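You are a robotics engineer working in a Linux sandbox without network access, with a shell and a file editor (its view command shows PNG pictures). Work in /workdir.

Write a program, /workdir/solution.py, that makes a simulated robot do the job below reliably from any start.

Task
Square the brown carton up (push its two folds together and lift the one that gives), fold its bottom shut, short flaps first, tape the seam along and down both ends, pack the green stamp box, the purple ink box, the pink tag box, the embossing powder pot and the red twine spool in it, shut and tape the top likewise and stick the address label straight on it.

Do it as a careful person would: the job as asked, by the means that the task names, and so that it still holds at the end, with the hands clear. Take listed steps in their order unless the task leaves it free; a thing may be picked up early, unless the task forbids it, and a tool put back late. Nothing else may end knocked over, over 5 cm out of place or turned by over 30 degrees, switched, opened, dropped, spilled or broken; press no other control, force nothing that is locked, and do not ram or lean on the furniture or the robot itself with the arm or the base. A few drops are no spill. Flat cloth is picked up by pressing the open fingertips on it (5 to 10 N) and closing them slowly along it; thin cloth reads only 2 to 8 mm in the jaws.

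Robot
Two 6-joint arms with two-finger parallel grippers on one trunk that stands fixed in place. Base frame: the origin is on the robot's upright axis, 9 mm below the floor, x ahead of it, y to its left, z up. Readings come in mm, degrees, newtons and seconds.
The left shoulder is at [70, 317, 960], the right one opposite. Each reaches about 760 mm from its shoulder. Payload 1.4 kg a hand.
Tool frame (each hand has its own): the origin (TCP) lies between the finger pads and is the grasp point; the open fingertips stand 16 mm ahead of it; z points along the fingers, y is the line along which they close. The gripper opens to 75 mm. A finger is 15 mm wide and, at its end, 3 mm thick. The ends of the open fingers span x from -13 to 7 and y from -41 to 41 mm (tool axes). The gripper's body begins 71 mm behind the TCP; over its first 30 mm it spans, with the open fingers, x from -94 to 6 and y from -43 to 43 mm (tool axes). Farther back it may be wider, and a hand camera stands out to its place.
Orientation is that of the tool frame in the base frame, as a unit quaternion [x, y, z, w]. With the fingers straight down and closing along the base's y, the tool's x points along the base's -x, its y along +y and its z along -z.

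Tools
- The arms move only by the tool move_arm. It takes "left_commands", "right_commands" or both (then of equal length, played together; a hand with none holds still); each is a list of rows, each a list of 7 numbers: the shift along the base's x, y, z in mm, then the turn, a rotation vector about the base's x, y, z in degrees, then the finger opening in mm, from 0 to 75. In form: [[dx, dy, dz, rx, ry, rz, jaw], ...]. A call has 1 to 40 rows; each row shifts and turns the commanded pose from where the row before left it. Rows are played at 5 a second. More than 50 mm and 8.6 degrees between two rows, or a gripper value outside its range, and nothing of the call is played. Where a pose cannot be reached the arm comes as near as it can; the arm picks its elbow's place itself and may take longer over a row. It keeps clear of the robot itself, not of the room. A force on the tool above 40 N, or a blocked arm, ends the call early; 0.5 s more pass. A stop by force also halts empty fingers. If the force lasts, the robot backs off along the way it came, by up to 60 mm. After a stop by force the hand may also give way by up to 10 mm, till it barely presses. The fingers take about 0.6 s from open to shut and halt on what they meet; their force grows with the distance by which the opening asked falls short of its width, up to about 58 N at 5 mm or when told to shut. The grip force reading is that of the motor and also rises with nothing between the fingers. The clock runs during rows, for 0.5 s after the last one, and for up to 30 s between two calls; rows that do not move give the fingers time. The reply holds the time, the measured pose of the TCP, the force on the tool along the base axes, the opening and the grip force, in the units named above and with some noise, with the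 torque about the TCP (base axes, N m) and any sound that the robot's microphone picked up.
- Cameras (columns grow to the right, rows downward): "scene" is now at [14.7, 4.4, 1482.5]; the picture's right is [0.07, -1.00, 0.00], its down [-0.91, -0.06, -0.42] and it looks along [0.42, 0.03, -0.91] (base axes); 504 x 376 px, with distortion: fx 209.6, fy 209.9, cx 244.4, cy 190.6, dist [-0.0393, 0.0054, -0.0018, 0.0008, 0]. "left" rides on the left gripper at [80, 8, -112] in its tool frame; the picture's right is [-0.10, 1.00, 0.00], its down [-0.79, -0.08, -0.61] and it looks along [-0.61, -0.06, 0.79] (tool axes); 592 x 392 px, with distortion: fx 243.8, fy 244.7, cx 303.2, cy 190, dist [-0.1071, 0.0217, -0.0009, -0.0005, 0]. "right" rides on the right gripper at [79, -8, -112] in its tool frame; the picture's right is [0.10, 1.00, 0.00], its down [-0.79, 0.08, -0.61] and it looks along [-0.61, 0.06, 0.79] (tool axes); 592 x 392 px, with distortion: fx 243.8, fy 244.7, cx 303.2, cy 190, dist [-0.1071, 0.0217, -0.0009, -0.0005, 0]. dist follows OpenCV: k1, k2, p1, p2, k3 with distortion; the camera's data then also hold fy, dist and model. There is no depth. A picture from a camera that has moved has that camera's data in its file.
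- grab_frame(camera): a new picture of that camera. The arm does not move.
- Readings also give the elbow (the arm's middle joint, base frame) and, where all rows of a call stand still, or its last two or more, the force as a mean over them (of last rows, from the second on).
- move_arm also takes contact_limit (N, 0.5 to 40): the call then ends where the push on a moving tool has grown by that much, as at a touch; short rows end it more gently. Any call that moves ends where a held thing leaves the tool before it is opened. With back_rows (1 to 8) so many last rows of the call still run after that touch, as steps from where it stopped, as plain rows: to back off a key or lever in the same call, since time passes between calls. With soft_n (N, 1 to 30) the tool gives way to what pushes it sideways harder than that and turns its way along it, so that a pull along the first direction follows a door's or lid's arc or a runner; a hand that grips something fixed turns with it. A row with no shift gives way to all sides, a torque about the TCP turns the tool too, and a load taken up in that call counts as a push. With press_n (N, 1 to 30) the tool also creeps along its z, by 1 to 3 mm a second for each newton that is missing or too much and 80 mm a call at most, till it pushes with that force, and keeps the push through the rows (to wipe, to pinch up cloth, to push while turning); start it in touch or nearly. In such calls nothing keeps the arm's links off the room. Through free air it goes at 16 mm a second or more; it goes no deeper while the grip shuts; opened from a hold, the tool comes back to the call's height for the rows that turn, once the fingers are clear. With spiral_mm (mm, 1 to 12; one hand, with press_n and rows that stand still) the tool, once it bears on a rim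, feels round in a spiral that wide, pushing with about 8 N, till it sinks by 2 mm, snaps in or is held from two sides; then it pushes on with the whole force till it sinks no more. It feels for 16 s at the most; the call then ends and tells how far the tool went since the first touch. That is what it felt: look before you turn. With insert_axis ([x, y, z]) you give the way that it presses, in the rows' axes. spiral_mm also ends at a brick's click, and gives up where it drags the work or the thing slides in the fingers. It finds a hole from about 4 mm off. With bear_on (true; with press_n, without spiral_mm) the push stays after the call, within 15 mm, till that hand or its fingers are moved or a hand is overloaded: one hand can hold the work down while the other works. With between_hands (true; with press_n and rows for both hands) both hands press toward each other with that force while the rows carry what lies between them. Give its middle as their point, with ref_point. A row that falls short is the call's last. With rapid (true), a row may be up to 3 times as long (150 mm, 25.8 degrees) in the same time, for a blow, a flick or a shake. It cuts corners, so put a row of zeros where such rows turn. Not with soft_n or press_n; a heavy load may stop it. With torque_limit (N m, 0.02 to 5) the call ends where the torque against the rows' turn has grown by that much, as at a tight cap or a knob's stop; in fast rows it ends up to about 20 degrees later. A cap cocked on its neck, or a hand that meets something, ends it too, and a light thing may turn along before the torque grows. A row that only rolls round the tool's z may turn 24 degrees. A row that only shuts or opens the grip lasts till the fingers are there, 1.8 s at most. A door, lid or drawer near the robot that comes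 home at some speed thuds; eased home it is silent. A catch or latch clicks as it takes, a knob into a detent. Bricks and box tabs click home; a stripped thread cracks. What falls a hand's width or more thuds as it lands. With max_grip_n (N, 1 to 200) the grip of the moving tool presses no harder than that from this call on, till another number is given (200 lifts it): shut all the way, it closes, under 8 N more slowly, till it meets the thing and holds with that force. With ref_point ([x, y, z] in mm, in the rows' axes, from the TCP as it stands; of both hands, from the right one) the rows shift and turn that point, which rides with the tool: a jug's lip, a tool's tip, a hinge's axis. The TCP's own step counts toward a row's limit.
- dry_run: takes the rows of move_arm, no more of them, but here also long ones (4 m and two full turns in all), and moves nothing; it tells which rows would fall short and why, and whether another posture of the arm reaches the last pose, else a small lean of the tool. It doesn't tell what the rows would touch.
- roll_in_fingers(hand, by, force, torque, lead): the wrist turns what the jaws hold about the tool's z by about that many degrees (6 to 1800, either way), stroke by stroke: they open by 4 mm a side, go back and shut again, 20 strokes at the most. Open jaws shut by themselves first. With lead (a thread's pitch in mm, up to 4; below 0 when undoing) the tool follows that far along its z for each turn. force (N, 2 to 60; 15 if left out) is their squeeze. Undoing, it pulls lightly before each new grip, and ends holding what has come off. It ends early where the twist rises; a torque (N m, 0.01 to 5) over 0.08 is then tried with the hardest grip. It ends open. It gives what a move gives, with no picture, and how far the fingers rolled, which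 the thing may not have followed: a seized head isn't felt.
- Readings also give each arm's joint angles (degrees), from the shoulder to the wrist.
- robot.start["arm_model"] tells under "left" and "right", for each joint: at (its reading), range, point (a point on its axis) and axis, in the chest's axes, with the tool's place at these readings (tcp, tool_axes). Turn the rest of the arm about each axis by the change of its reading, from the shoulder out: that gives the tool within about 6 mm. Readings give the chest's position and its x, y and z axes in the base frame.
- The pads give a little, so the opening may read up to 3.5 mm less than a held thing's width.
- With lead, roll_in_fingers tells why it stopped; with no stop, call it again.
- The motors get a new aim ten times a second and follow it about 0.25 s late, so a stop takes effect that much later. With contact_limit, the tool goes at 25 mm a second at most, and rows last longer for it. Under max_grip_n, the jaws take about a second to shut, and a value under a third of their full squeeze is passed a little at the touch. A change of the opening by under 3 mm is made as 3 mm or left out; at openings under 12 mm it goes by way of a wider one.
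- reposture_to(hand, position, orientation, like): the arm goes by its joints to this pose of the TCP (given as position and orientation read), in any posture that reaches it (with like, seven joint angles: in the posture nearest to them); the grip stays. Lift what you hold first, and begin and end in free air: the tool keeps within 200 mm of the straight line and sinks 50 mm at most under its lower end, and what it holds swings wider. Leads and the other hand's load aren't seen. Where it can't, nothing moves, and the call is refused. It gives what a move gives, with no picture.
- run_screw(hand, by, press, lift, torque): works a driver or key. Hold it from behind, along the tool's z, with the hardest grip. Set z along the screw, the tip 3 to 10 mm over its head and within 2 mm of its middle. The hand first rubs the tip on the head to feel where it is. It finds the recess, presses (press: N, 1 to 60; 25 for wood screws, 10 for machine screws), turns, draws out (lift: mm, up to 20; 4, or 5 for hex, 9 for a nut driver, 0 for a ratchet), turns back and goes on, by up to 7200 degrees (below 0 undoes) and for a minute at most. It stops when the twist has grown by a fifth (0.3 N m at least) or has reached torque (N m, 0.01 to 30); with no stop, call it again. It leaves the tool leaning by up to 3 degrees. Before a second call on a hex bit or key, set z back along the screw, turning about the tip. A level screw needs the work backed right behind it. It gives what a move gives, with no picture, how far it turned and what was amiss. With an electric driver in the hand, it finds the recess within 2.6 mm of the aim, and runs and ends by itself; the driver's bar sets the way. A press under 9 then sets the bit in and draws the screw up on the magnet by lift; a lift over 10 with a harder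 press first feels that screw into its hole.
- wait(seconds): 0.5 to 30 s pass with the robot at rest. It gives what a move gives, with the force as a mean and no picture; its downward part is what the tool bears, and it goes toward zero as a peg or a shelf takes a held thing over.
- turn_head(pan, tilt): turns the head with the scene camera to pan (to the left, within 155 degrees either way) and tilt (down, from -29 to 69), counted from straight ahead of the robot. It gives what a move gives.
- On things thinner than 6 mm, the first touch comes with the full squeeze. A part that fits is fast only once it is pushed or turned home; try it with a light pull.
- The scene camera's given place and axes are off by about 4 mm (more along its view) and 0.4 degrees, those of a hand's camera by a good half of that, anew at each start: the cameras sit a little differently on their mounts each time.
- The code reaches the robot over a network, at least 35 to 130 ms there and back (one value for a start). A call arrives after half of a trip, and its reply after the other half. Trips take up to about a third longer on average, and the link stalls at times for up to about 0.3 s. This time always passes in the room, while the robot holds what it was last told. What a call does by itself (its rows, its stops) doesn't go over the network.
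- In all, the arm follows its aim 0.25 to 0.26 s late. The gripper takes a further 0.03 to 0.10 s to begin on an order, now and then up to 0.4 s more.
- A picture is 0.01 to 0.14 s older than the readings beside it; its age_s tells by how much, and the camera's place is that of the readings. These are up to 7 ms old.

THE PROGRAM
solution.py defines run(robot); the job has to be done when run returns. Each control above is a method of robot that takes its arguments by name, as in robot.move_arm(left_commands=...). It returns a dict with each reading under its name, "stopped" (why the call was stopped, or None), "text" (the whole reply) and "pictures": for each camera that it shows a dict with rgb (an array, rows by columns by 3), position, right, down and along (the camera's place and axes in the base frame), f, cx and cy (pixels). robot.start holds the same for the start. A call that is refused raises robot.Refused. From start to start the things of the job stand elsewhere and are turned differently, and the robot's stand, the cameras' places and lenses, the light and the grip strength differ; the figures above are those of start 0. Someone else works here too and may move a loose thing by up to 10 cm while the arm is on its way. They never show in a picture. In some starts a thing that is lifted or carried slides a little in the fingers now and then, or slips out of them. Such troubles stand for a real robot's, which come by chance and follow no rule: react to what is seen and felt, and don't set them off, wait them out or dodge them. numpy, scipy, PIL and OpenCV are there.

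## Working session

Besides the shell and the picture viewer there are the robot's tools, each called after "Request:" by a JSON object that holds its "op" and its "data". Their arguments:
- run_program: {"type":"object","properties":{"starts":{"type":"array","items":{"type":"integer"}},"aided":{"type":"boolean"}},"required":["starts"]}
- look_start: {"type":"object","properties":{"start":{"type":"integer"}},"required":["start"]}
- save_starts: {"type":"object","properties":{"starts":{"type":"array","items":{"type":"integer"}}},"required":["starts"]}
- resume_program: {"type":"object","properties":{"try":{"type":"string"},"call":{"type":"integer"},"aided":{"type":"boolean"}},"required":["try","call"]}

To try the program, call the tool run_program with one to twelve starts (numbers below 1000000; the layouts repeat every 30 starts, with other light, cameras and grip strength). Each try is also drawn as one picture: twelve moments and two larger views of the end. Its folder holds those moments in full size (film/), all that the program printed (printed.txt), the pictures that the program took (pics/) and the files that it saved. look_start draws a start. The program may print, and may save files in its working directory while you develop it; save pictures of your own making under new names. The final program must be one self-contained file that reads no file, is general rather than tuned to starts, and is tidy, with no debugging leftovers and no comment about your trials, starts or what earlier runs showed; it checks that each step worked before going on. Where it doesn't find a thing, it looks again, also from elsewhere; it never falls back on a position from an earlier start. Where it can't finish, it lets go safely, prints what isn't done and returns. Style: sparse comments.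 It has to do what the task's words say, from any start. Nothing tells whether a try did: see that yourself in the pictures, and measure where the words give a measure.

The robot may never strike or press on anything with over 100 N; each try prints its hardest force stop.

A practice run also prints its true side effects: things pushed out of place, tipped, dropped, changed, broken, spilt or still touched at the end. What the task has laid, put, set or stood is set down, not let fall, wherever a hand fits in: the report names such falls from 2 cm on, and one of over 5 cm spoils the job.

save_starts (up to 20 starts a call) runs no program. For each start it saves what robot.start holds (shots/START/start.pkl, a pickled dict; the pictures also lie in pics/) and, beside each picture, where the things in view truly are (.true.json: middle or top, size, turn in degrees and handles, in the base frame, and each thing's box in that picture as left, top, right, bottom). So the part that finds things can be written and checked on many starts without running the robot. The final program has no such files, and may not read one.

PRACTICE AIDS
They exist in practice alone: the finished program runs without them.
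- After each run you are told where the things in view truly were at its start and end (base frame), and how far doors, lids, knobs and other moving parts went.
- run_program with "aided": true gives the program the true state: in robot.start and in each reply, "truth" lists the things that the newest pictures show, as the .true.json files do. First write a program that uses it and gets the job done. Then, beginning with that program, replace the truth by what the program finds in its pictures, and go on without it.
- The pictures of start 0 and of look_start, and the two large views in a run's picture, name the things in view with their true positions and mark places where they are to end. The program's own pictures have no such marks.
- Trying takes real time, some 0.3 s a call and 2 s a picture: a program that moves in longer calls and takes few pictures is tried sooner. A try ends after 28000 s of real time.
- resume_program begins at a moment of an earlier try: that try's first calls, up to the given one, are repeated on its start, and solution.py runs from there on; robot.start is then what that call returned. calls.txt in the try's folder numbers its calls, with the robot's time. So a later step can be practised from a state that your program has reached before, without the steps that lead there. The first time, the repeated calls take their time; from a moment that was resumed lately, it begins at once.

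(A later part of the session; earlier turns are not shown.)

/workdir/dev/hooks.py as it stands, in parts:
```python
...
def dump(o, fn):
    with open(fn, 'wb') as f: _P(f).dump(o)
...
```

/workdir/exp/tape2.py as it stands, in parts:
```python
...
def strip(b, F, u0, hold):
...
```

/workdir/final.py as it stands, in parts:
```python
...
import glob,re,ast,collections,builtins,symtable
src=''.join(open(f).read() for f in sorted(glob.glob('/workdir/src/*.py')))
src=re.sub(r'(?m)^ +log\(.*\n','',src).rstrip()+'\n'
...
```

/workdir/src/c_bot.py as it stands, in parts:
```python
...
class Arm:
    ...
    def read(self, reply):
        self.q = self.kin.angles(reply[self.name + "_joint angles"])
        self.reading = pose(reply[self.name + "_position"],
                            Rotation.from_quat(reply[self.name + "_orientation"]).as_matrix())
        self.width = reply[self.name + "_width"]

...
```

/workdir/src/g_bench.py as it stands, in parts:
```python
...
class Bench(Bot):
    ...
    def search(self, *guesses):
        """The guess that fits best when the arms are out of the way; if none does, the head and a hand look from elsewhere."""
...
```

```bash
cd /workdir && cat src/d_calib.py src/e_fit.py
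```

```text
# ---------------------------------------------------------------- self-calibration

HAND_CAMERA_ERROR = vec(2, 2, 3, 0.2, 0.2, 0.2)
HEAD_CAMERA_ERROR = vec(3, 3, 5, 0.4, 0.4, 0.4)
JOINT_ERROR = vec(0.4, 0.4, 0.4, 2.5, 2, 2.2)
STAND_ERROR = vec(10, 4, 3, 0.5, 0.5, 0.01)


def camera_pose(picture):
    R = np.column_stack([picture["right"], picture["down"], picture["along"]])
    return pose(picture["position"], Rotation.from_matrix(R).as_matrix())


class View:
    """A picture, with the camera's place and the part of it that the robot hides."""

    def __init__(self, bot, name, picture):
        self.rgb, self.dist = picture["rgb"], np.array(picture["dist"], float)
        self.K = np.array([[picture["f"], 0, picture["cx"]], [0, picture["fy"], picture["cy"]], [0, 0, 1]])
        self.told = camera_pose(picture)
        self.bot, self.arm = bot, getattr(bot, name, None)
        if self.arm:
            self.q = self.arm.told.solve(self.told @ inv(self.arm.camera))[0]
            self.seat = inv(self.arm.told.fk(self.q)) @ self.told
            self.sense, self.effort = self.arm.sense, self.arm.effort(self.q, self.arm.force)
        self.place()
        self.balls = np.vstack([arm.balls(bare=True) for arm in bot.arms])

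    def place(self, scatter=0):
        arm = self.arm
        if arm:
            self.true_q = self.q + arm.misreading(self.q, self.effort, self.sense) + scatter
            self.pose = arm.kin.fk(self.true_q) @ self.seat @ arm.mount
        else:
            self.pose = self.told @ self.bot.mount
        self.eye = self.pose[:3, 3]

    def project(self, points):
        """Pixels; points behind the camera or far to its side land outside the picture."""
        c = (points - self.eye) @ self.pose[:3, :3]
        depth = np.maximum(c[..., 2], norm(c[..., :2]) / 2.2)
        x, y = c[..., 0] / depth, c[..., 1] / depth
        k1, k2, p1, p2, k3 = self.dist
        r2 = x * x + y * y
        k = 1 + r2 * (k1 + r2 * (k2 + r2 * k3)) + 2 * (p1 * y + p2 * x)
        return np.stack([x * k + p2 * r2, y * k + p1 * r2], -1) * self.K.diagonal()[:2] + self.K[:2, 2]

    def straighten(self, pixels):
        pixels = np.array(pixels, float).reshape(-1, 1, 2)
        return cv2.undistortPointsIter(pixels, self.K, self.dist, None, None, (3, 30, 1e-8))[:, 0]

    def rays(self, pixels):
        xy = self.straighten(pixels)
        rays = np.c_[xy, np.ones(len(xy))] @ self.pose[:3, :3].T
        return rays / norm(rays)[:, None]

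    @cached_property
    def colours(self):
        return Colours(self.rgb)

    @cached_property
    def clear(self):
        height, width = self.rgb.shape[:2]
        free = self.sees(self.eye + 1500 * self.rays(grid(range(2, height, 4), range(2, width, 4))[:, ::-1]))
        return cv2.resize(np.uint8(free).reshape(len(range(2, height, 4)), -1), (width, height)) > 0

    def sees(self, points, border=4):
        pixels = self.project(points)
        inside = ((pixels > border) & (pixels < np.array(self.rgb.shape[1::-1]) - 1 - border)).all(-1)
        rays, centres = points - self.eye, self.balls[:, :3] - self.eye
        length = norm(rays)[..., None]
        along = rays / length @ centres.T
        hidden = (dot(centres, centres) - along ** 2 < (self.balls[:, 3] + 1) ** 2) & (along < length - 8) & (along > 45)
        return inside & ~hidden.any(-1)


def features(view):
    sift = cv2.SIFT_create(nfeatures=1300, contrastThreshold=0.018, enable_precise_upscale=True)
    keys, marks = sift.detectAndCompute(cv2.cvtColor(view.rgb, cv2.COLOR_RGB2GRAY), None)
    if len(keys) < 10:
        return np.zeros((0, 2)), np.zeros((0, 128))
    pixels = [key.pt for key in keys]
    free = view.sees(view.eye + 1500 * view.rays(pixels))
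    return view.straighten(pixels)[free], np.sqrt(marks / marks.sum(1, keepdims=True))[free]


def sightings(views):
    """Rows of (landmark, view, x, y) for the features that three views or more share."""
    found = [features(view) for view in views]
    spots = np.vstack([np.c_[np.full(len(xy), i), xy] for i, (xy, _) in enumerate(found)])
    spots, ids = np.unique(spots, axis=0, return_inverse=True)
    ids = np.split(ids.ravel(), np.cumsum([len(xy) for xy, _ in found]))
    links = []
    for i, j in itertools.combinations(range(len(views)), 2):
        if min(len(ids[i]), len(ids[j])) < 12 or norm(views[i].eye - views[j].eye) < 40:
            continue
        distance = 1 - found[i][1] @ found[j][1].T
        best, nearest = distance.argmin(1), np.partition(distance, 1, axis=1)
        a = np.flatnonzero((distance.argmin(0)[best] == np.arange(len(best))) & (nearest[:, 0] < 0.66 * nearest[:, 1]))
        if len(a) >= 12:
            _, fits = cv2.findEssentialMat(found[i][0][a], found[j][0][best[a]], np.eye(3), cv2.USAC_MAGSAC, 0.999, 0.005)
            if fits is not None and fits.sum() >= 11:
                links.append(np.c_[ids[i][a], ids[j][best[a]]][fits[:, 0] > 0])
    if not links:
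        raise Failed("the cameras see nothing in common")
    links = np.vstack(links).T
    group = connected_components(coo_matrix((np.ones(links.shape[1]), tuple(links)), (len(spots),) * 2))[1]
    size = np.bincount(group)
    distinct = np.bincount(np.unique(np.c_[group, spots[:, 0]], axis=0)[:, 0].astype(int))
    keep = ((size >= 3) & (size == distinct))[group]
    return np.unique(group[keep], return_inverse=True)[1], spots[keep, 0].astype(int), spots[keep, 1:]


def summed(index, values, count):
    total = np.zeros((count,) + values.shape[1:])
    np.add.at(total, index, values)
    return total


def apply_errors(bot, views, errors):
    """Sets the errors in the robot's model; gives each camera's pose and how it moves with them."""
    rows, owners = errors.reshape(-1, 6), (*bot.arms, bot)
    for owner, error in zip(owners, rows):
        owner.mount = pose(error[:3], from_rotvec(error[3:]))
    for arm, offset, stand in zip(bot.arms, rows[3:5], rows[5:7]):
        arm.offset, arm.kin.base, arm.kin.stand = offset, arm.told.base + stand[:3], from_rotvec(stand[3:])
    slopes = np.zeros((len(views), len(rows), 6, 6))
    for i, view in enumerate(views):
        view.place(rows[7 + i])
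        owner = owners.index(view.arm or bot)
        slopes[i, owner] = np.kron(np.eye(2), view.pose[:3, :3])
        if view.arm:
            _, points, dirs, _ = view.arm.kin.chain(view.true_q)
            slopes[i, [3 + owner, 7 + i]] = np.c_[np.radians(np.cross(dirs, view.eye - points)), dirs].T
            slopes[i, 5 + owner] = np.eye(6)
            slopes[i, 5 + owner, :3, 3:] = np.radians(np.cross(np.eye(3), view.eye - points[0])).T
    return np.array([view.pose for view in views]), slopes.transpose(0, 2, 1, 3).reshape(6 * len(views), -1)


def calibrate(bot, views):
    """Bundle adjustment of the joints' and the camera mounts' errors."""
    mark, seen_by, xy = sightings(views)
    marks, count, focal = mark.max() + 1, len(views), 245
    spread = np.r_[HAND_CAMERA_ERROR, HAND_CAMERA_ERROR, HEAD_CAMERA_ERROR, JOINT_ERROR, JOINT_ERROR,
                   STAND_ERROR, STAND_ERROR, [0.06] * (6 * count)]
    errors = np.zeros(len(spread))
    T = apply_errors(bot, views, errors)[0][seen_by]
    rays = np.einsum("nij,nj->ni", T[:, :3, :3], np.c_[xy, np.ones(len(xy))])
    rays /= norm(rays)[:, None]
    across = 1.001 * np.eye(3) - rays[:, :, None] * rays[:, None]
    points = np.linalg.solve(summed(mark, across, marks),
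                             summed(mark, across @ (T[:, :3, 3] + 500 * rays)[..., None], marks))[..., 0]
    for step in range(18):
        T, slopes = apply_errors(bot, views, errors)
        R, reach = T[seen_by, :3, :3], points[mark] - T[seen_by, :3, 3]
        c = np.einsum("nji,nj->ni", R, reach)
        depth = np.maximum(c[:, 2:], 30)
        miss = focal * (c[:, :2] / depth - xy)
        scale = max(0.6, 20 * 0.7 ** step)
        weight = 2 * (c[:, 2] > 30) / (scale ** 2 + dot(miss, miss))
        by_point = (focal / depth)[:, None] * np.swapaxes(R[:, :, :2] - R[:, :, 2:] * (c[:, :2] / depth)[:, None], 1, 2)
        J = np.concatenate([by_point, -by_point, np.radians(np.cross(by_point, reach[:, None])), miss[..., None]], 2)
        H = weight[:, None, None] * np.swapaxes(J, 1, 2) @ J
        of_point, of_view = summed(mark, H[:, :3], marks), summed(seen_by, H[:, 3:9], count)
        V = np.linalg.inv(of_point[:, :, :3] * (1 + 1e-4 * np.eye(3)) + 1e-6 * np.eye(3))
        W, WV = np.zeros((2, count, 6, marks, 3))
        W[seen_by, :, mark], WV[seen_by, :, mark] = H[:, 3:9, :3], H[:, 3:9, :3] @ V[mark]
        W, WV = W.reshape(6 * count, -1), WV.reshape(6 * count, -1)
        reduced = block_diag(*of_view[:, :, 3:9]) - WV @ W.T
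        pull = of_view[:, :, 9].ravel() - WV @ of_point[:, :, 9].ravel()
        change = -np.linalg.solve(slopes.T @ reduced @ slopes + np.diag(spread ** -2), slopes.T @ pull + errors / spread ** 2)
        errors = errors + change
        points -= np.einsum("mij,mj->mi", V, of_point[:, :, 9] + (slopes @ change @ W).reshape(-1, 3))
    apply_errors(bot, views, errors)
    log("  sightings", np.sum(norm(miss) < 1.5), len(miss))
    if np.sum(norm(miss) < 1.5) < max(300, len(miss) / 2):
        raise Failed("the cameras do not agree with each other")


# ---------------------------------------------------------------- fitting shapes to pictures

HUES = {"brown": (33, 20, 0.19), "amber": (37, 16, 0.72), "gold": (51, 9, 0.35), "red": (2, 15, 0.6),
        "green": (95, 32, 0.2), "purple": (-87, 24, 0.2), "pink": (-37, 31, 0.14)}
CUBE = np.array(list(itertools.product((-1, 1), repeat=3)), float)
DRUM = np.array([(*sincos(a), z) for a in range(0, 360, 12) for z in (-1, 1)])


def ramp(x, width):
    return np.clip(0.5 + x / width, 0, 1)


def grid(*ranges):
    return np.array(list(itertools.product(*ranges)), float)


def lookup(image, pixels, method=cv2.INTER_LINEAR):
    flat = np.float32(pixels).reshape(len(pixels), -1, 2)
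    return cv2.remap(image, flat, None, method, borderMode=cv2.BORDER_REPLICATE).reshape(pixels.shape[:-1] + image.shape[2:])


class Colours(dict):
    """How much each pixel of a picture looks like a named colour, or any of several, from 0 to 1."""

    def __init__(self, rgb):
        self.log = np.log(cv2.GaussianBlur(np.float32(rgb), (0, 0), 0.7) + 4)
        red, green, blue = np.moveaxis(self.log, -1, 0)
        chroma, light = red - (green + blue) / 2 + 0.866j * (green - blue), self.log.mean(-1)
        grey = (abs(chroma - 0.05) < 0.25) & (light >= np.percentile(light, 40))
        if grey.any():
            chroma -= np.median(chroma[grey].real) + 1j * np.median(chroma[grey].imag)
            light -= np.median(light[grey])
        self.hue, self.strength, self.light = np.angle(chroma, deg=True), abs(chroma), light

    def __missing__(self, name):
        if " " in name:
            image = np.max([self[part] for part in name.split()], 0)
        elif name == "wood":
            image = self["brown"] * ramp(self.light + 0.35, 0.9)
        elif name == "black":
            image = ramp(-1.1 - self.light, 0.6)
        elif name in HUES:
            hue, width, strength = HUES[name]
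            image = ramp(width - abs(self.hue - hue), 10) * ramp(self.strength - strength, 0.14)
        else:
            shade = ramp(self.light + 0.05, 1.1) if name == "white" else ramp(-0.55 - self.light, 0.6)
            image = ramp(0.29 - self.strength, 0.15) * shade
        self[name] = np.float32(image)
        return self[name]


class Solid:
    def __init__(self, T, centre, size, colour="brown", form=CUBE):
        self.pose, self.half, self.colour, self.form = T @ pose(centre), vec(*size) / 2, colour, form
        self.corners = apply(self.pose, form * self.half)

    def entry(self, eye, points):
        """How far along each line from the eye to a point the solid begins; infinite if it is missed."""
        back = inv(self.pose)
        half = self.half * (1 if self.form is CUBE else vec(0.85, 0.85, 1))
        origin, way = apply(back, eye), (points - eye) @ back[:3, :3].T + 1e-9
        near, far = ((-np.sign(way) * half - origin) / way).max(-1), ((np.sign(way) * half - origin) / way).min(-1)
        return np.where((near < far) & (far > 0), near, np.inf)

    def gap(self, balls):
        local = abs(apply(inv(self.pose), balls[..., :3]))
        if self.form is DRUM:
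            local[..., 0], local[..., 1] = norm(local[..., :2]), 0
        outside = local - self.half
        return norm(np.maximum(outside, 0)) + np.minimum(outside.max(-1), 0) - balls[..., 3]


class Outline:
    """Points on the visible edges of some solids, and the edges that a picture has across each of them."""

    def __init__(self, view, solids, reach=None, only=None):
        self.view = view
        corners, rows, first = np.vstack([solid.corners for solid in solids]), [], 0
        local = (corners - view.eye) @ axes(corners.mean(0) - view.eye, X + Y)
        flat = np.float32(500 * local[:, :2] / np.maximum(local[:, 2:], 1))
        for k, solid in enumerate(solids):
            hull = first + cv2.convexHull(flat[first:first + len(solid.corners)], returnPoints=False)[:, 0]
            first += len(solid.corners)
            for a, b in zip(hull, np.roll(hull, -1)) if solid.colour and only in (None, k) else ():
                n = round(norm(corners[a] - corners[b]) / np.clip(solid.half.max() / 10, 3, 7))
                rows += [(k, a, b, 2 * i + 1, 2 * n) for i in range(n)]
        owner, a, b, share, whole = np.array(rows, int).reshape(-1, 5).T
        edge = corners[b] - corners[a]
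        points = corners[a] + edge * (share / whole)[:, None]
        outward = np.cross(edge, points - view.eye)
        outward /= norm(outward)[:, None]
        inner = np.zeros(len(points), bool)
        seen = view.sees(points) if reach else ~inner
        for k, solid in enumerate(solids):
            seen &= (owner == k) | (solid.entry(view.eye, points + 0.3 * outward) > 1)
            alike = np.array([other.colour == solid.colour for other in solids])[owner]
            inner |= alike & np.isfinite(solid.entry(view.eye, points + 6 * outward))
        self.ends, self.share = (a[seen], b[seen]), (share / whole)[seen, None]
        self.outward, self.inner, self.owner, self.points = outward[seen], inner[seen], owner[seen], points[seen]
        if reach:
            self.pixel = norm(self.points - view.eye) / view.K[0, 0]
            self.offsets = np.linspace(-1, 1, 81) * (reach + 3 * self.pixel[:, None])
            self.strength = self.edges(solids, edge[seen] / norm(edge[seen])[:, None]) if seen.any() else self.offsets

    def edges(self, solids, along):
        view = self.view
        centre = view.project(self.points)[:, None]
        across, along = (view.project(self.points + way)[:, None] - centre for way in (self.outward, along))
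        line = centre + self.offsets[..., None] * across
        across, along = across / norm(across)[..., None], along / norm(along)[..., None]
        steps = [side * lookup(view.colours.log, line + 0.7 * side * across + shift * along, cv2.INTER_CUBIC)
                 for side in (-1, 1) for shift in (-1.2, 0, 1.2)]
        contrast = norm(sum(steps)) / 3
        sharp = contrast * np.exp(lookup(view.colours.light, line))
        peak = np.pad((sharp[:, 1:-1] > sharp[:, :-2]) & (sharp[:, 1:-1] >= sharp[:, 2:]), ((0, 0), (1, 1)))
        likely = np.zeros(contrast.shape)
        least = vec(*[0.5 if solid.colour == "wood" else 0.1 for solid in solids])[self.owner, None]
        for k in set(self.owner):
            own, image = self.owner == k, view.colours[solids[k].colour]
            likely[own] = lookup(image, (line - 2 * across)[own]) - lookup(image, (line + 2 * across)[own])
        likely = np.where(self.inner[:, None], 0.7 * (1 - abs(likely)), np.clip(1.5 * likely, least, 1))
        return peak * likely * contrast ** 2 / (contrast ** 2 + 0.1 ** 2)

    def shift(self, solids):
        corners = np.vstack([solid.corners for solid in solids])
        return dot((1 - self.share) * corners[self.ends[0]] + self.share * corners[self.ends[1]] - self.points, self.outward)

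    def support(self, slack=1.5):
        return (self.strength * np.exp(-0.5 * (self.offsets / (slack + 0.6 * self.pixel[:, None])) ** 2)).max(1)


def refine(views, shape, guess, spread, slack=6):
    """The parameters near the guess with which the shape's edges lie on the pictures' edges."""
    guess, spread = vec(*guess), vec(*spread) + 1e-6
    values = guess.copy()
    for slacks in ((slack, slack, slack * 0.7, slack * 0.5), (slack * 0.5, slack * 0.35, slack * 0.25, 1), (1, 0.8, 0.8)):
        solids = shape(values)
        outlines = [Outline(view, solids, 2.5 * slacks[0]) for view in views]
        nudged = [shape(values + 0.1 * step) for step in np.eye(len(values))]
        slopes = 10 * np.array([np.concatenate([o.shift(moved) for o in outlines]) for moved in nudged]).T
        offsets, strength, pixel = (np.concatenate([getattr(o, name) for o in outlines]) for name in ("offsets", "strength", "pixel"))
        change = 0 * values
        for wide in slacks:
            variance = wide ** 2 + (0.5 * pixel) ** 2
            pull = strength * np.exp(-0.5 * (offsets - (slopes @ change)[:, None]) ** 2 / variance[:, None])
            total = pull.sum(1)
            weighted = slopes.T * (0.2 * total / (total + 0.3) / variance)
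            change = np.linalg.solve(weighted @ slopes + np.diag(spread ** -2),
                                     weighted @ (dot(pull, offsets) / (total + 1e-9)) + (guess - values) / spread ** 2)
        values = values + change
    return values


def agreement(views, solids):
    """The share of the solids' silhouette that the pictures confirm, as a geometric mean over their colours."""
    outlines = [Outline(view, solids, 4) for view in views]
    support = np.concatenate([o.support()[~o.inner] for o in outlines])
    colours = np.array([solids[k].colour for o in outlines for k in o.owner[~o.inner]], str)
    shares = [support[colours == c].sum() / (np.sum(colours == c) + 6) for c in {solid.colour for solid in solids} if c]
    return np.prod(shares) ** (1 / len(shares))


class Thing:
    """Something whose place is kept as values (x, y, z, yaw and more) and found again in pictures."""

    def __init__(self, name, parts, values, step, period=180, need=0.4, toppled=()):
        self.name, self.values, self.step, self.need = name, vec(*values), step, need
        self.lies, self.lost = [(parts, period)] + [(shape, period or 360) for shape in toppled], False
        self.lay(0)

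    def lay(self, lie):
        self.lie, (self.parts, self.period) = lie, self.lies[lie]
        self.spread = vec(10, 10, 3, 6 if self.period else 0)

    def shape(self, values):
        return self.parts(frame(*values[:4]))

    @property
    def frame(self):
        return frame(*self.values[:4])

    @property
    def solids(self):
        return self.shape(self.values)

    bulk = solids

    @property
    def corners(self):
        return np.vstack([solid.corners for solid in self.parts(np.eye(4))])

    def moved(self, x, y, yaw):
        return self.values + np.pad([x, y, 0, yaw], (0, len(self.values) - 4))

    def contrast(self, view, solids, shifts):
        """For each shift, how much more the solids' colours show just inside their silhouette than just outside."""
        outline, shares = Outline(view, solids), []
        for colour in {solid.colour for solid in solids} - {None}:
            own = np.flatnonzero(np.array([solid.colour == colour for solid in solids])[outline.owner] & ~outline.inner)
            own = own[::1 + len(own) // 60]
            if len(own):
                image = np.where(view.clear, view.colours[colour], np.float32(np.nan))
                inside, outside = (lookup(image, view.project(shifts[:, None] + outline.points[own] + d * outline.outward[own]))
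                                   for d in (-0.7 * self.step, 0.7 * self.step))
                shares.append(np.nan_to_num(inside * (1 - 0.7 * outside), nan=min(self.need - 0.05, 0.25)).mean(1))
        return np.prod(shares, 0) ** (1 / max(len(shares), 1))

    def candidates(self, views, reach, turn):
        steps = self.step * np.arange(-(reach // self.step), reach // self.step + 1)
        shifts = grid(steps, steps, [0])
        radius = max(norm(solid.corners[:, :2] - self.values[:2]).max() for solid in self.solids)
        turn = min(turn, self.period / 2)
        yaws = np.linspace(-turn, turn, 1 + 2 * math.ceil(turn * radius / (90 * self.step)))
        scores = np.array([sum(self.contrast(view, self.shape(self.moved(0, 0, yaw)), shifts) for view in views) for yaw in yaws])
        yield self.values
        for _ in range(3):
            i, j = np.unravel_index(scores.argmax(), scores.shape)
            yield self.moved(*shifts[j, :2], yaws[i])
            scores[max(i - 1, 0):i + 2, norm(shifts - shifts[j]) < 1.5 * self.step] = -1

    def fit(self, views, reach=110, turn=40):
        """Looks for it near where it was; False, and nothing changed, if the pictures don't show it."""
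        fits = [refine(views, self.shape, guess, self.spread, self.step / 2) for guess in self.candidates(views, reach, turn)]
        self.score, best = max((agreement(views, self.shape(values)), i) for i, values in enumerate(fits))
        if self.score > self.need:
            self.values = fits[best]
        return self.score > self.need

    def fit_anyhow(self, views, reach):
        """Looks for it turned any way and on any of its sides."""
        before, found = (self.lie, self.values), {}
        for lie in range(len(self.lies)):
            self.lay(lie)
            self.values = before[1]
            if self.fit(views, reach, 180):
                found[self.score - 0.08 * bool(lie)] = lie, self.values
        self.score = max(found, default=0)
        lie, self.values = found.get(self.score, before)
        self.lay(lie)
        self.lost &= not found
        return bool(found)
```

```bash
cd /workdir && cp -r src old/src_085 && cat > dev/wrap.py <<'E'
import glob,ast,re,sys
W=120
def stack_at(text):
    st=[];q=None;col=0
    for ch in text:
        if q:
            if ch==q:q=None
        elif ch=='"':q=ch
        elif ch in '([{':st.append(col+1)
        elif ch in ')]}':st.pop()
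        col=0 if ch=='\n' else col+1
    return st,q
def split(prefix,line):
    if len(line)<=W: return [line]
    best=None
    for m in re.finditer(r'(?<=,) | (?=for |if |else |and |or |\+ )',line):
        i=m.start()
        if i>W or not line[:i].strip(): continue
        st,q=stack_at(prefix+line[:i])
        if q or not st: continue
        rest=' '*st[-1]+line[i+1:]
        if len(rest)>W or re.search(r'for [\w, ]+,$',line[:i]): continue
        cost=len(st)*30+abs(i-len(rest))/4-(12 if line[i+1:].startswith('for ') else 0)+(10 if line[i+1:].startswith('for ') and re.search(r' for [^()\[\]]*(\(.*\))?$',line[st[-1]:i]) else 0)
        if best is None or cost<best[0]: best=cost,[line[:i],rest],len(st)
    return best[1] if best and best[2]<=2 else [line]
for f in sorted(glob.glob('/workdir/src/*.py')):
    s=open(f).read(); out=[]; prefix=''
    for n,line in enumerate(s.split('\n')):
        new=[line] if '"""' in line else split(prefix,line)
        if len(line)>W: print(('' if len(new)>1 else '!!%s:%d\n'%(f[13:15],len(out)+1))+'\n'.join(new))
        out+=new
        prefix+='\n'.join(new)+'\n'
        if not stack_at(prefix.replace('"""',''))[0]: prefix=''
    t='\n'.join(out); assert ast.dump(ast.parse(s))==ast.dump(ast.parse(t))
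    if len(sys.argv)>1: open(f,'w').write(t)
E
python3 dev/wrap.py
```

```text
        aimed, balls = self.told.balls(q - self.offset, jaw), self.kin.balls(q, jaw, None if bare else self.held)[...,
                                                                                                                  6:, :]
        return np.minimum(np.minimum(own, clearance(balls, solids)), np.inf
                          if other is None else apart(balls, other) - 10)
!!c_:227
        rows = np.max([[max(norm(B[:3, 3] - A[:3, 3]) / 42, norm(turn_between(A, B)) / 7.5, 1e-3) for A, B in zip(way, way[1:])]
        hidden = (dot(centres, centres) - along ** 2 < (self.balls[:, 3]
                                                        + 1) ** 2) & (along < length - 8) & (along > 45)
            _, fits = cv2.findEssentialMat(found[i][0][a], found[j][0][best[a]],
                                           np.eye(3), cv2.USAC_MAGSAC, 0.999, 0.005)
        change = -np.linalg.solve(slopes.T @ reduced @ slopes + np.diag(spread ** -2),
                                  slopes.T @ pull + errors / spread ** 2)
    return cv2.remap(image, flat, None, method, borderMode=cv2.BORDER_REPLICATE).reshape(pixels.shape[:-1]
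                                                                                         + image.shape[2:])
        return dot((1 - self.share) * corners[self.ends[0]]
                   + self.share * corners[self.ends[1]] - self.points, self.outward)
    for slacks in ((slack, slack, slack * 0.7, slack * 0.5),
                   (slack * 0.5, slack * 0.35, slack * 0.25, 1), (1, 0.8, 0.8)):
        offsets, strength, pixel = (np.concatenate([getattr(o, name) for o in outlines])
                                    for name in ("offsets", "strength", "pixel"))
!!e_:207
                inside, outside = (lookup(image, view.project(shifts[:, None] + outline.points[own] + d * outline.outward[own]))
        scores = np.array([sum(self.contrast(view, self.shape(self.moved(0, 0, yaw)), shifts) for view in views)
                           for yaw in yaws])
        fits = [refine(views, self.shape, guess, self.spread, self.step / 2)
                for guess in self.candidates(views, reach, turn)]
GUN_RESTS = [pose(up * Z, rot(Y, pitch) @ rot(X, roll))
             for up, pitch, roll in ((0, 0, 0), (3, -21, -90), (-12, -7, 90), (-3, 0, 180))]
    return [Solid(T, height / 2 * Z, size, colour + " white"),
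            Solid(T, height * Z, (length, 0.38 * width, 0.3), colour)]
    return Thing("tape gun", gun_shape, place, 10, 360,
                 toppled=[partial(toppled, gun_shape, rest) for rest in GUN_RESTS[1:]])
        sides = [partial(plain_box_shape, vec(*size)[order], name.split()[0])
                 for order in ([0, 2, 1], [1, 2, 0], [0, 1, 2])]
    return [box("purple ink box", 70, 38, 26), box("pink tag box", 62, 42, 22),
            drum("embossing powder pot", pot_shape, 0.4),
        height = HALF_WIDTH * sincos(values[4])[1] + BOARD / 2 if self.lying else HALF_HEIGHT + (4 if self.bottom_shut
                                                                                                 else FLAP)
            return sum((o.support(2) - np.where(o.inner, 0.2, 0.35)).sum()
                       for o in outlines) - abs(angle - self.flaps[i]) / 8
          (15, 35, 45, 70, -20, -65), (40, 0, 110, 35, -45, -100),
          (20, 35, 95, 15, -30, -95), (45, 15, 140, -25, -50, -55),
    bands = [np.stack([lines[:, :1] + depth * c - along * s, depth * s + along * c, 0 * along * c + z], -1)
             for depth in (-5, 5, 16)]
        bare = np.min([solid.entry(view.eye, bands[1]) for solid in solids]
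                      + [ROBOT_BODY[0].entry(view.eye, bands[0] - 6 * X)], 0) > 1
!!g_:73
        """The guess that fits best when the arms are out of the way; if none does, the head and a hand look from elsewhere."""
!!g_:155
            return sorted(views, key=lambda v: v.sees(corners) @ ((corners - v.eye)[:, 2] / norm(corners - v.eye) ** 2))[:count]
        self.feeder = discover(Thing("label feeder", feeder_shape, (x + 40, y - 460, self.table + 76, 0), 10),
                               scene, 220)
FLAT_AREA = np.vstack([grid((-126, 126), range(-180, 181, 30), [0], [0]),
                       grid(range(-100, 101, 25), (-180, 180), [0], [0]),
        posts = [Solid(s.pose, 0 * Z, 2 * s.half + 999 * Z, form=s.form)
                 for s in self.obstacles(self.carton) if s not in self.fixed]
            return F @ leaning(arm, y + arm.side * out, z + up + error.get(arm, 0)), -push * arm.side * F[:3,
                                                                                                          1] - down * Z
!!h_:163
        """Lifts the right fold till the carton is square, and on so that the creases set. Returns where the left fold ends."""
!!h_:172
                    right: (F @ leaning(right, fold - 212 - 150 * c, 3 + 150 * s, np.interp(angle, (20, 50, 90, 140), (LEAN, 35, 35, 25))),
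            self.go(left, *[F @ leaning(left, y + out, up, 33)
                            for out, up in ((6, 5), (15, 40), (85, 150), (130, 220))], speed=25)
        self.both(lambda arm: [(arm.pose, arm.force / 2), arm.pose, shifted(arm.pose, 8 * arm.side * F[:3, 1] + 2 * Z)],
                  speed=5)
        self.both(lambda arm: [shifted(arm.goal, 6 * arm.side * F[:3, 1] + 60 * Z),
                               F @ leaning(arm, 260 * arm.side, 200)], speed=20)
!!h_:231
            guesses = [Carton((*apply(F, (y - 3 - HALF_LENGTH - HALF_WIDTH * sincos(skew)[0]) * Y), heading(F) - 90, skew))
        swing, twist = (WRIST_PLAY
                        + (np.interp(square_on, (-10, 55, 125), (12, 38, 74)), azimuth((F[2, 2], -F[2, 0])))).T
!!h_:248
        T = frame(*p, arm.bearing(p) - arm.side * swing) @ pose(R=level(arm, 0, 13)) @ frame(0, 0, 0, -arm.side * twist) @ pose(-TIP)
        lacks = lack(margin, 10) + lack(arm.room(q, self.obstacles(self.carton), jaw=0),
                                        12) + lack(60 - abs(square_on - swing), 0)
        self.both(lambda arm: [at(arm, last, push) for push in (force, 3, 1.5, 0)]
                  + [at(arm, last, 0, 20), at(arm, last, 0, 32, 25)], speed=12)
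                if on_table and all(self.wrist(arm, F, HALF_LENGTH + BOARD)[1] < 50
                                    for F in frames[4::2] for arm in self.arms):
            return F @ tip_at((-arm.side * out, 0, 54 + up), slanted(7 - 75 * arm.side, 50)), -force * arm.side * F[:3,
                                                                                                                    0]
                *[at(a, 0, np.interp(a, (0, 12, 25, 42, 70), (11, 15, 15, 11.5, 6.5)))
                  for a in np.linspace(now, 90, 18)], speed=10)
!!h_:443
                self.approach(carton, lambda: {left: holder(110), self.right: self.rim_frame() @ tip_at((60, -170, 125), level(self.right, 70, 12))})
        return lack(self.right.room(q, self.obstacles(self.gun) + [self.top], jaw=jaw, bare=True),
                    wanted) + 3 * lack(margin, 5)
!!i_:65
        """The price, the gun's pose and how it then lies: flat, tilted so that it settles, or else on its roll for a new grip."""
                cost += lack(clearance(hand, self.gun.solids), -5) + self.plan_laying(grasp,
                                                                                      width)[0] + (grasp[0, 3] < 30) * 5
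            self.go(left, F @ holder_at(left, -30, 8), F @ holder_at(left, 0, 20),
                    F @ holder_at(left, 130, 40), speed=25)
        self.go(right, *[self.roller(F, 8 - END, up, 38) for up in (ROLLER_RADIUS, 24)],
                self.roller(F, -END - 28, 18, 35), speed=10)
!!i_:206
        """Rolls the tape down the near wall, which the left hand backs, till it is heard to unwind; then tilts the blade onto it."""
            self.move({left: [F @ brace_at(left, 15)],
                       right: [self.roller(track, wall - 12, up, 30) for up in (-TAIL, -15)]}, 10)
        poses = [(right, gun_at(*at) @ GUN_GRASP)
                 for at in ((92, 36, 42), (-140, 10, 33), (-136, -TAIL, 30), (-125, -TAIL, 56))]
        pushes, stay = [np.clip(0.5 + a / 4, 0, 6.5) * arm.side * rot(X, -arm.side * a) @ Y
                        for a in angles], F @ splayer(other, 0, -55)
!!j_:119
        beside = (abs(steps[:, :2]) > (140, 194)).any(1) & ((p - self.tray.values[:3]) @ self.edge[:3, 1] < 60) & (self.depth(p) > 50)
        targets = self.across() @ [shifted(T, (FLOOR - apply(T, thing.corners)[:, 2].min()) * Z)
                                   for T in waiting[thing]]
        far, middle, ends = slots(49, (40, 48, 56), (20, 24)), slots(-3, (0, 8), (7, 10, 13)), slots(-3, (64, 72),
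                                                                                                     (7, 10, 13))
            poses = [pincher(right, LABEL_END + along, up, dip, swing)
                     for along, up, dip in ((-15, 80, 48), (-15, 0, 48), (PINCH, 0, 44))]
            return lack(right.room(q, self.obstacles(feeder), jaw=30).min(),
                        22) + lack(margin.min(), 12) + (swing / 5) ** 2
        right.hold(Thing("address label", label_shape, feeder.values, 8),
                   pincher(right, pinch, 0, -11, self.swing), pinch * X)
        self.approach(self.carton, lambda: {right: self.label_spot() @ self.laying(-20, 105),
                                            left: self.dab(30, 70, 150)[0]}, "scene", left)
        dabs = [dab(x, y, *stage) for x, y in grid((42, 0, -42), (-23, 23))
                for stage in ((12,), (1,), (0, 5), (0, 5), (1,), (12,))]
```

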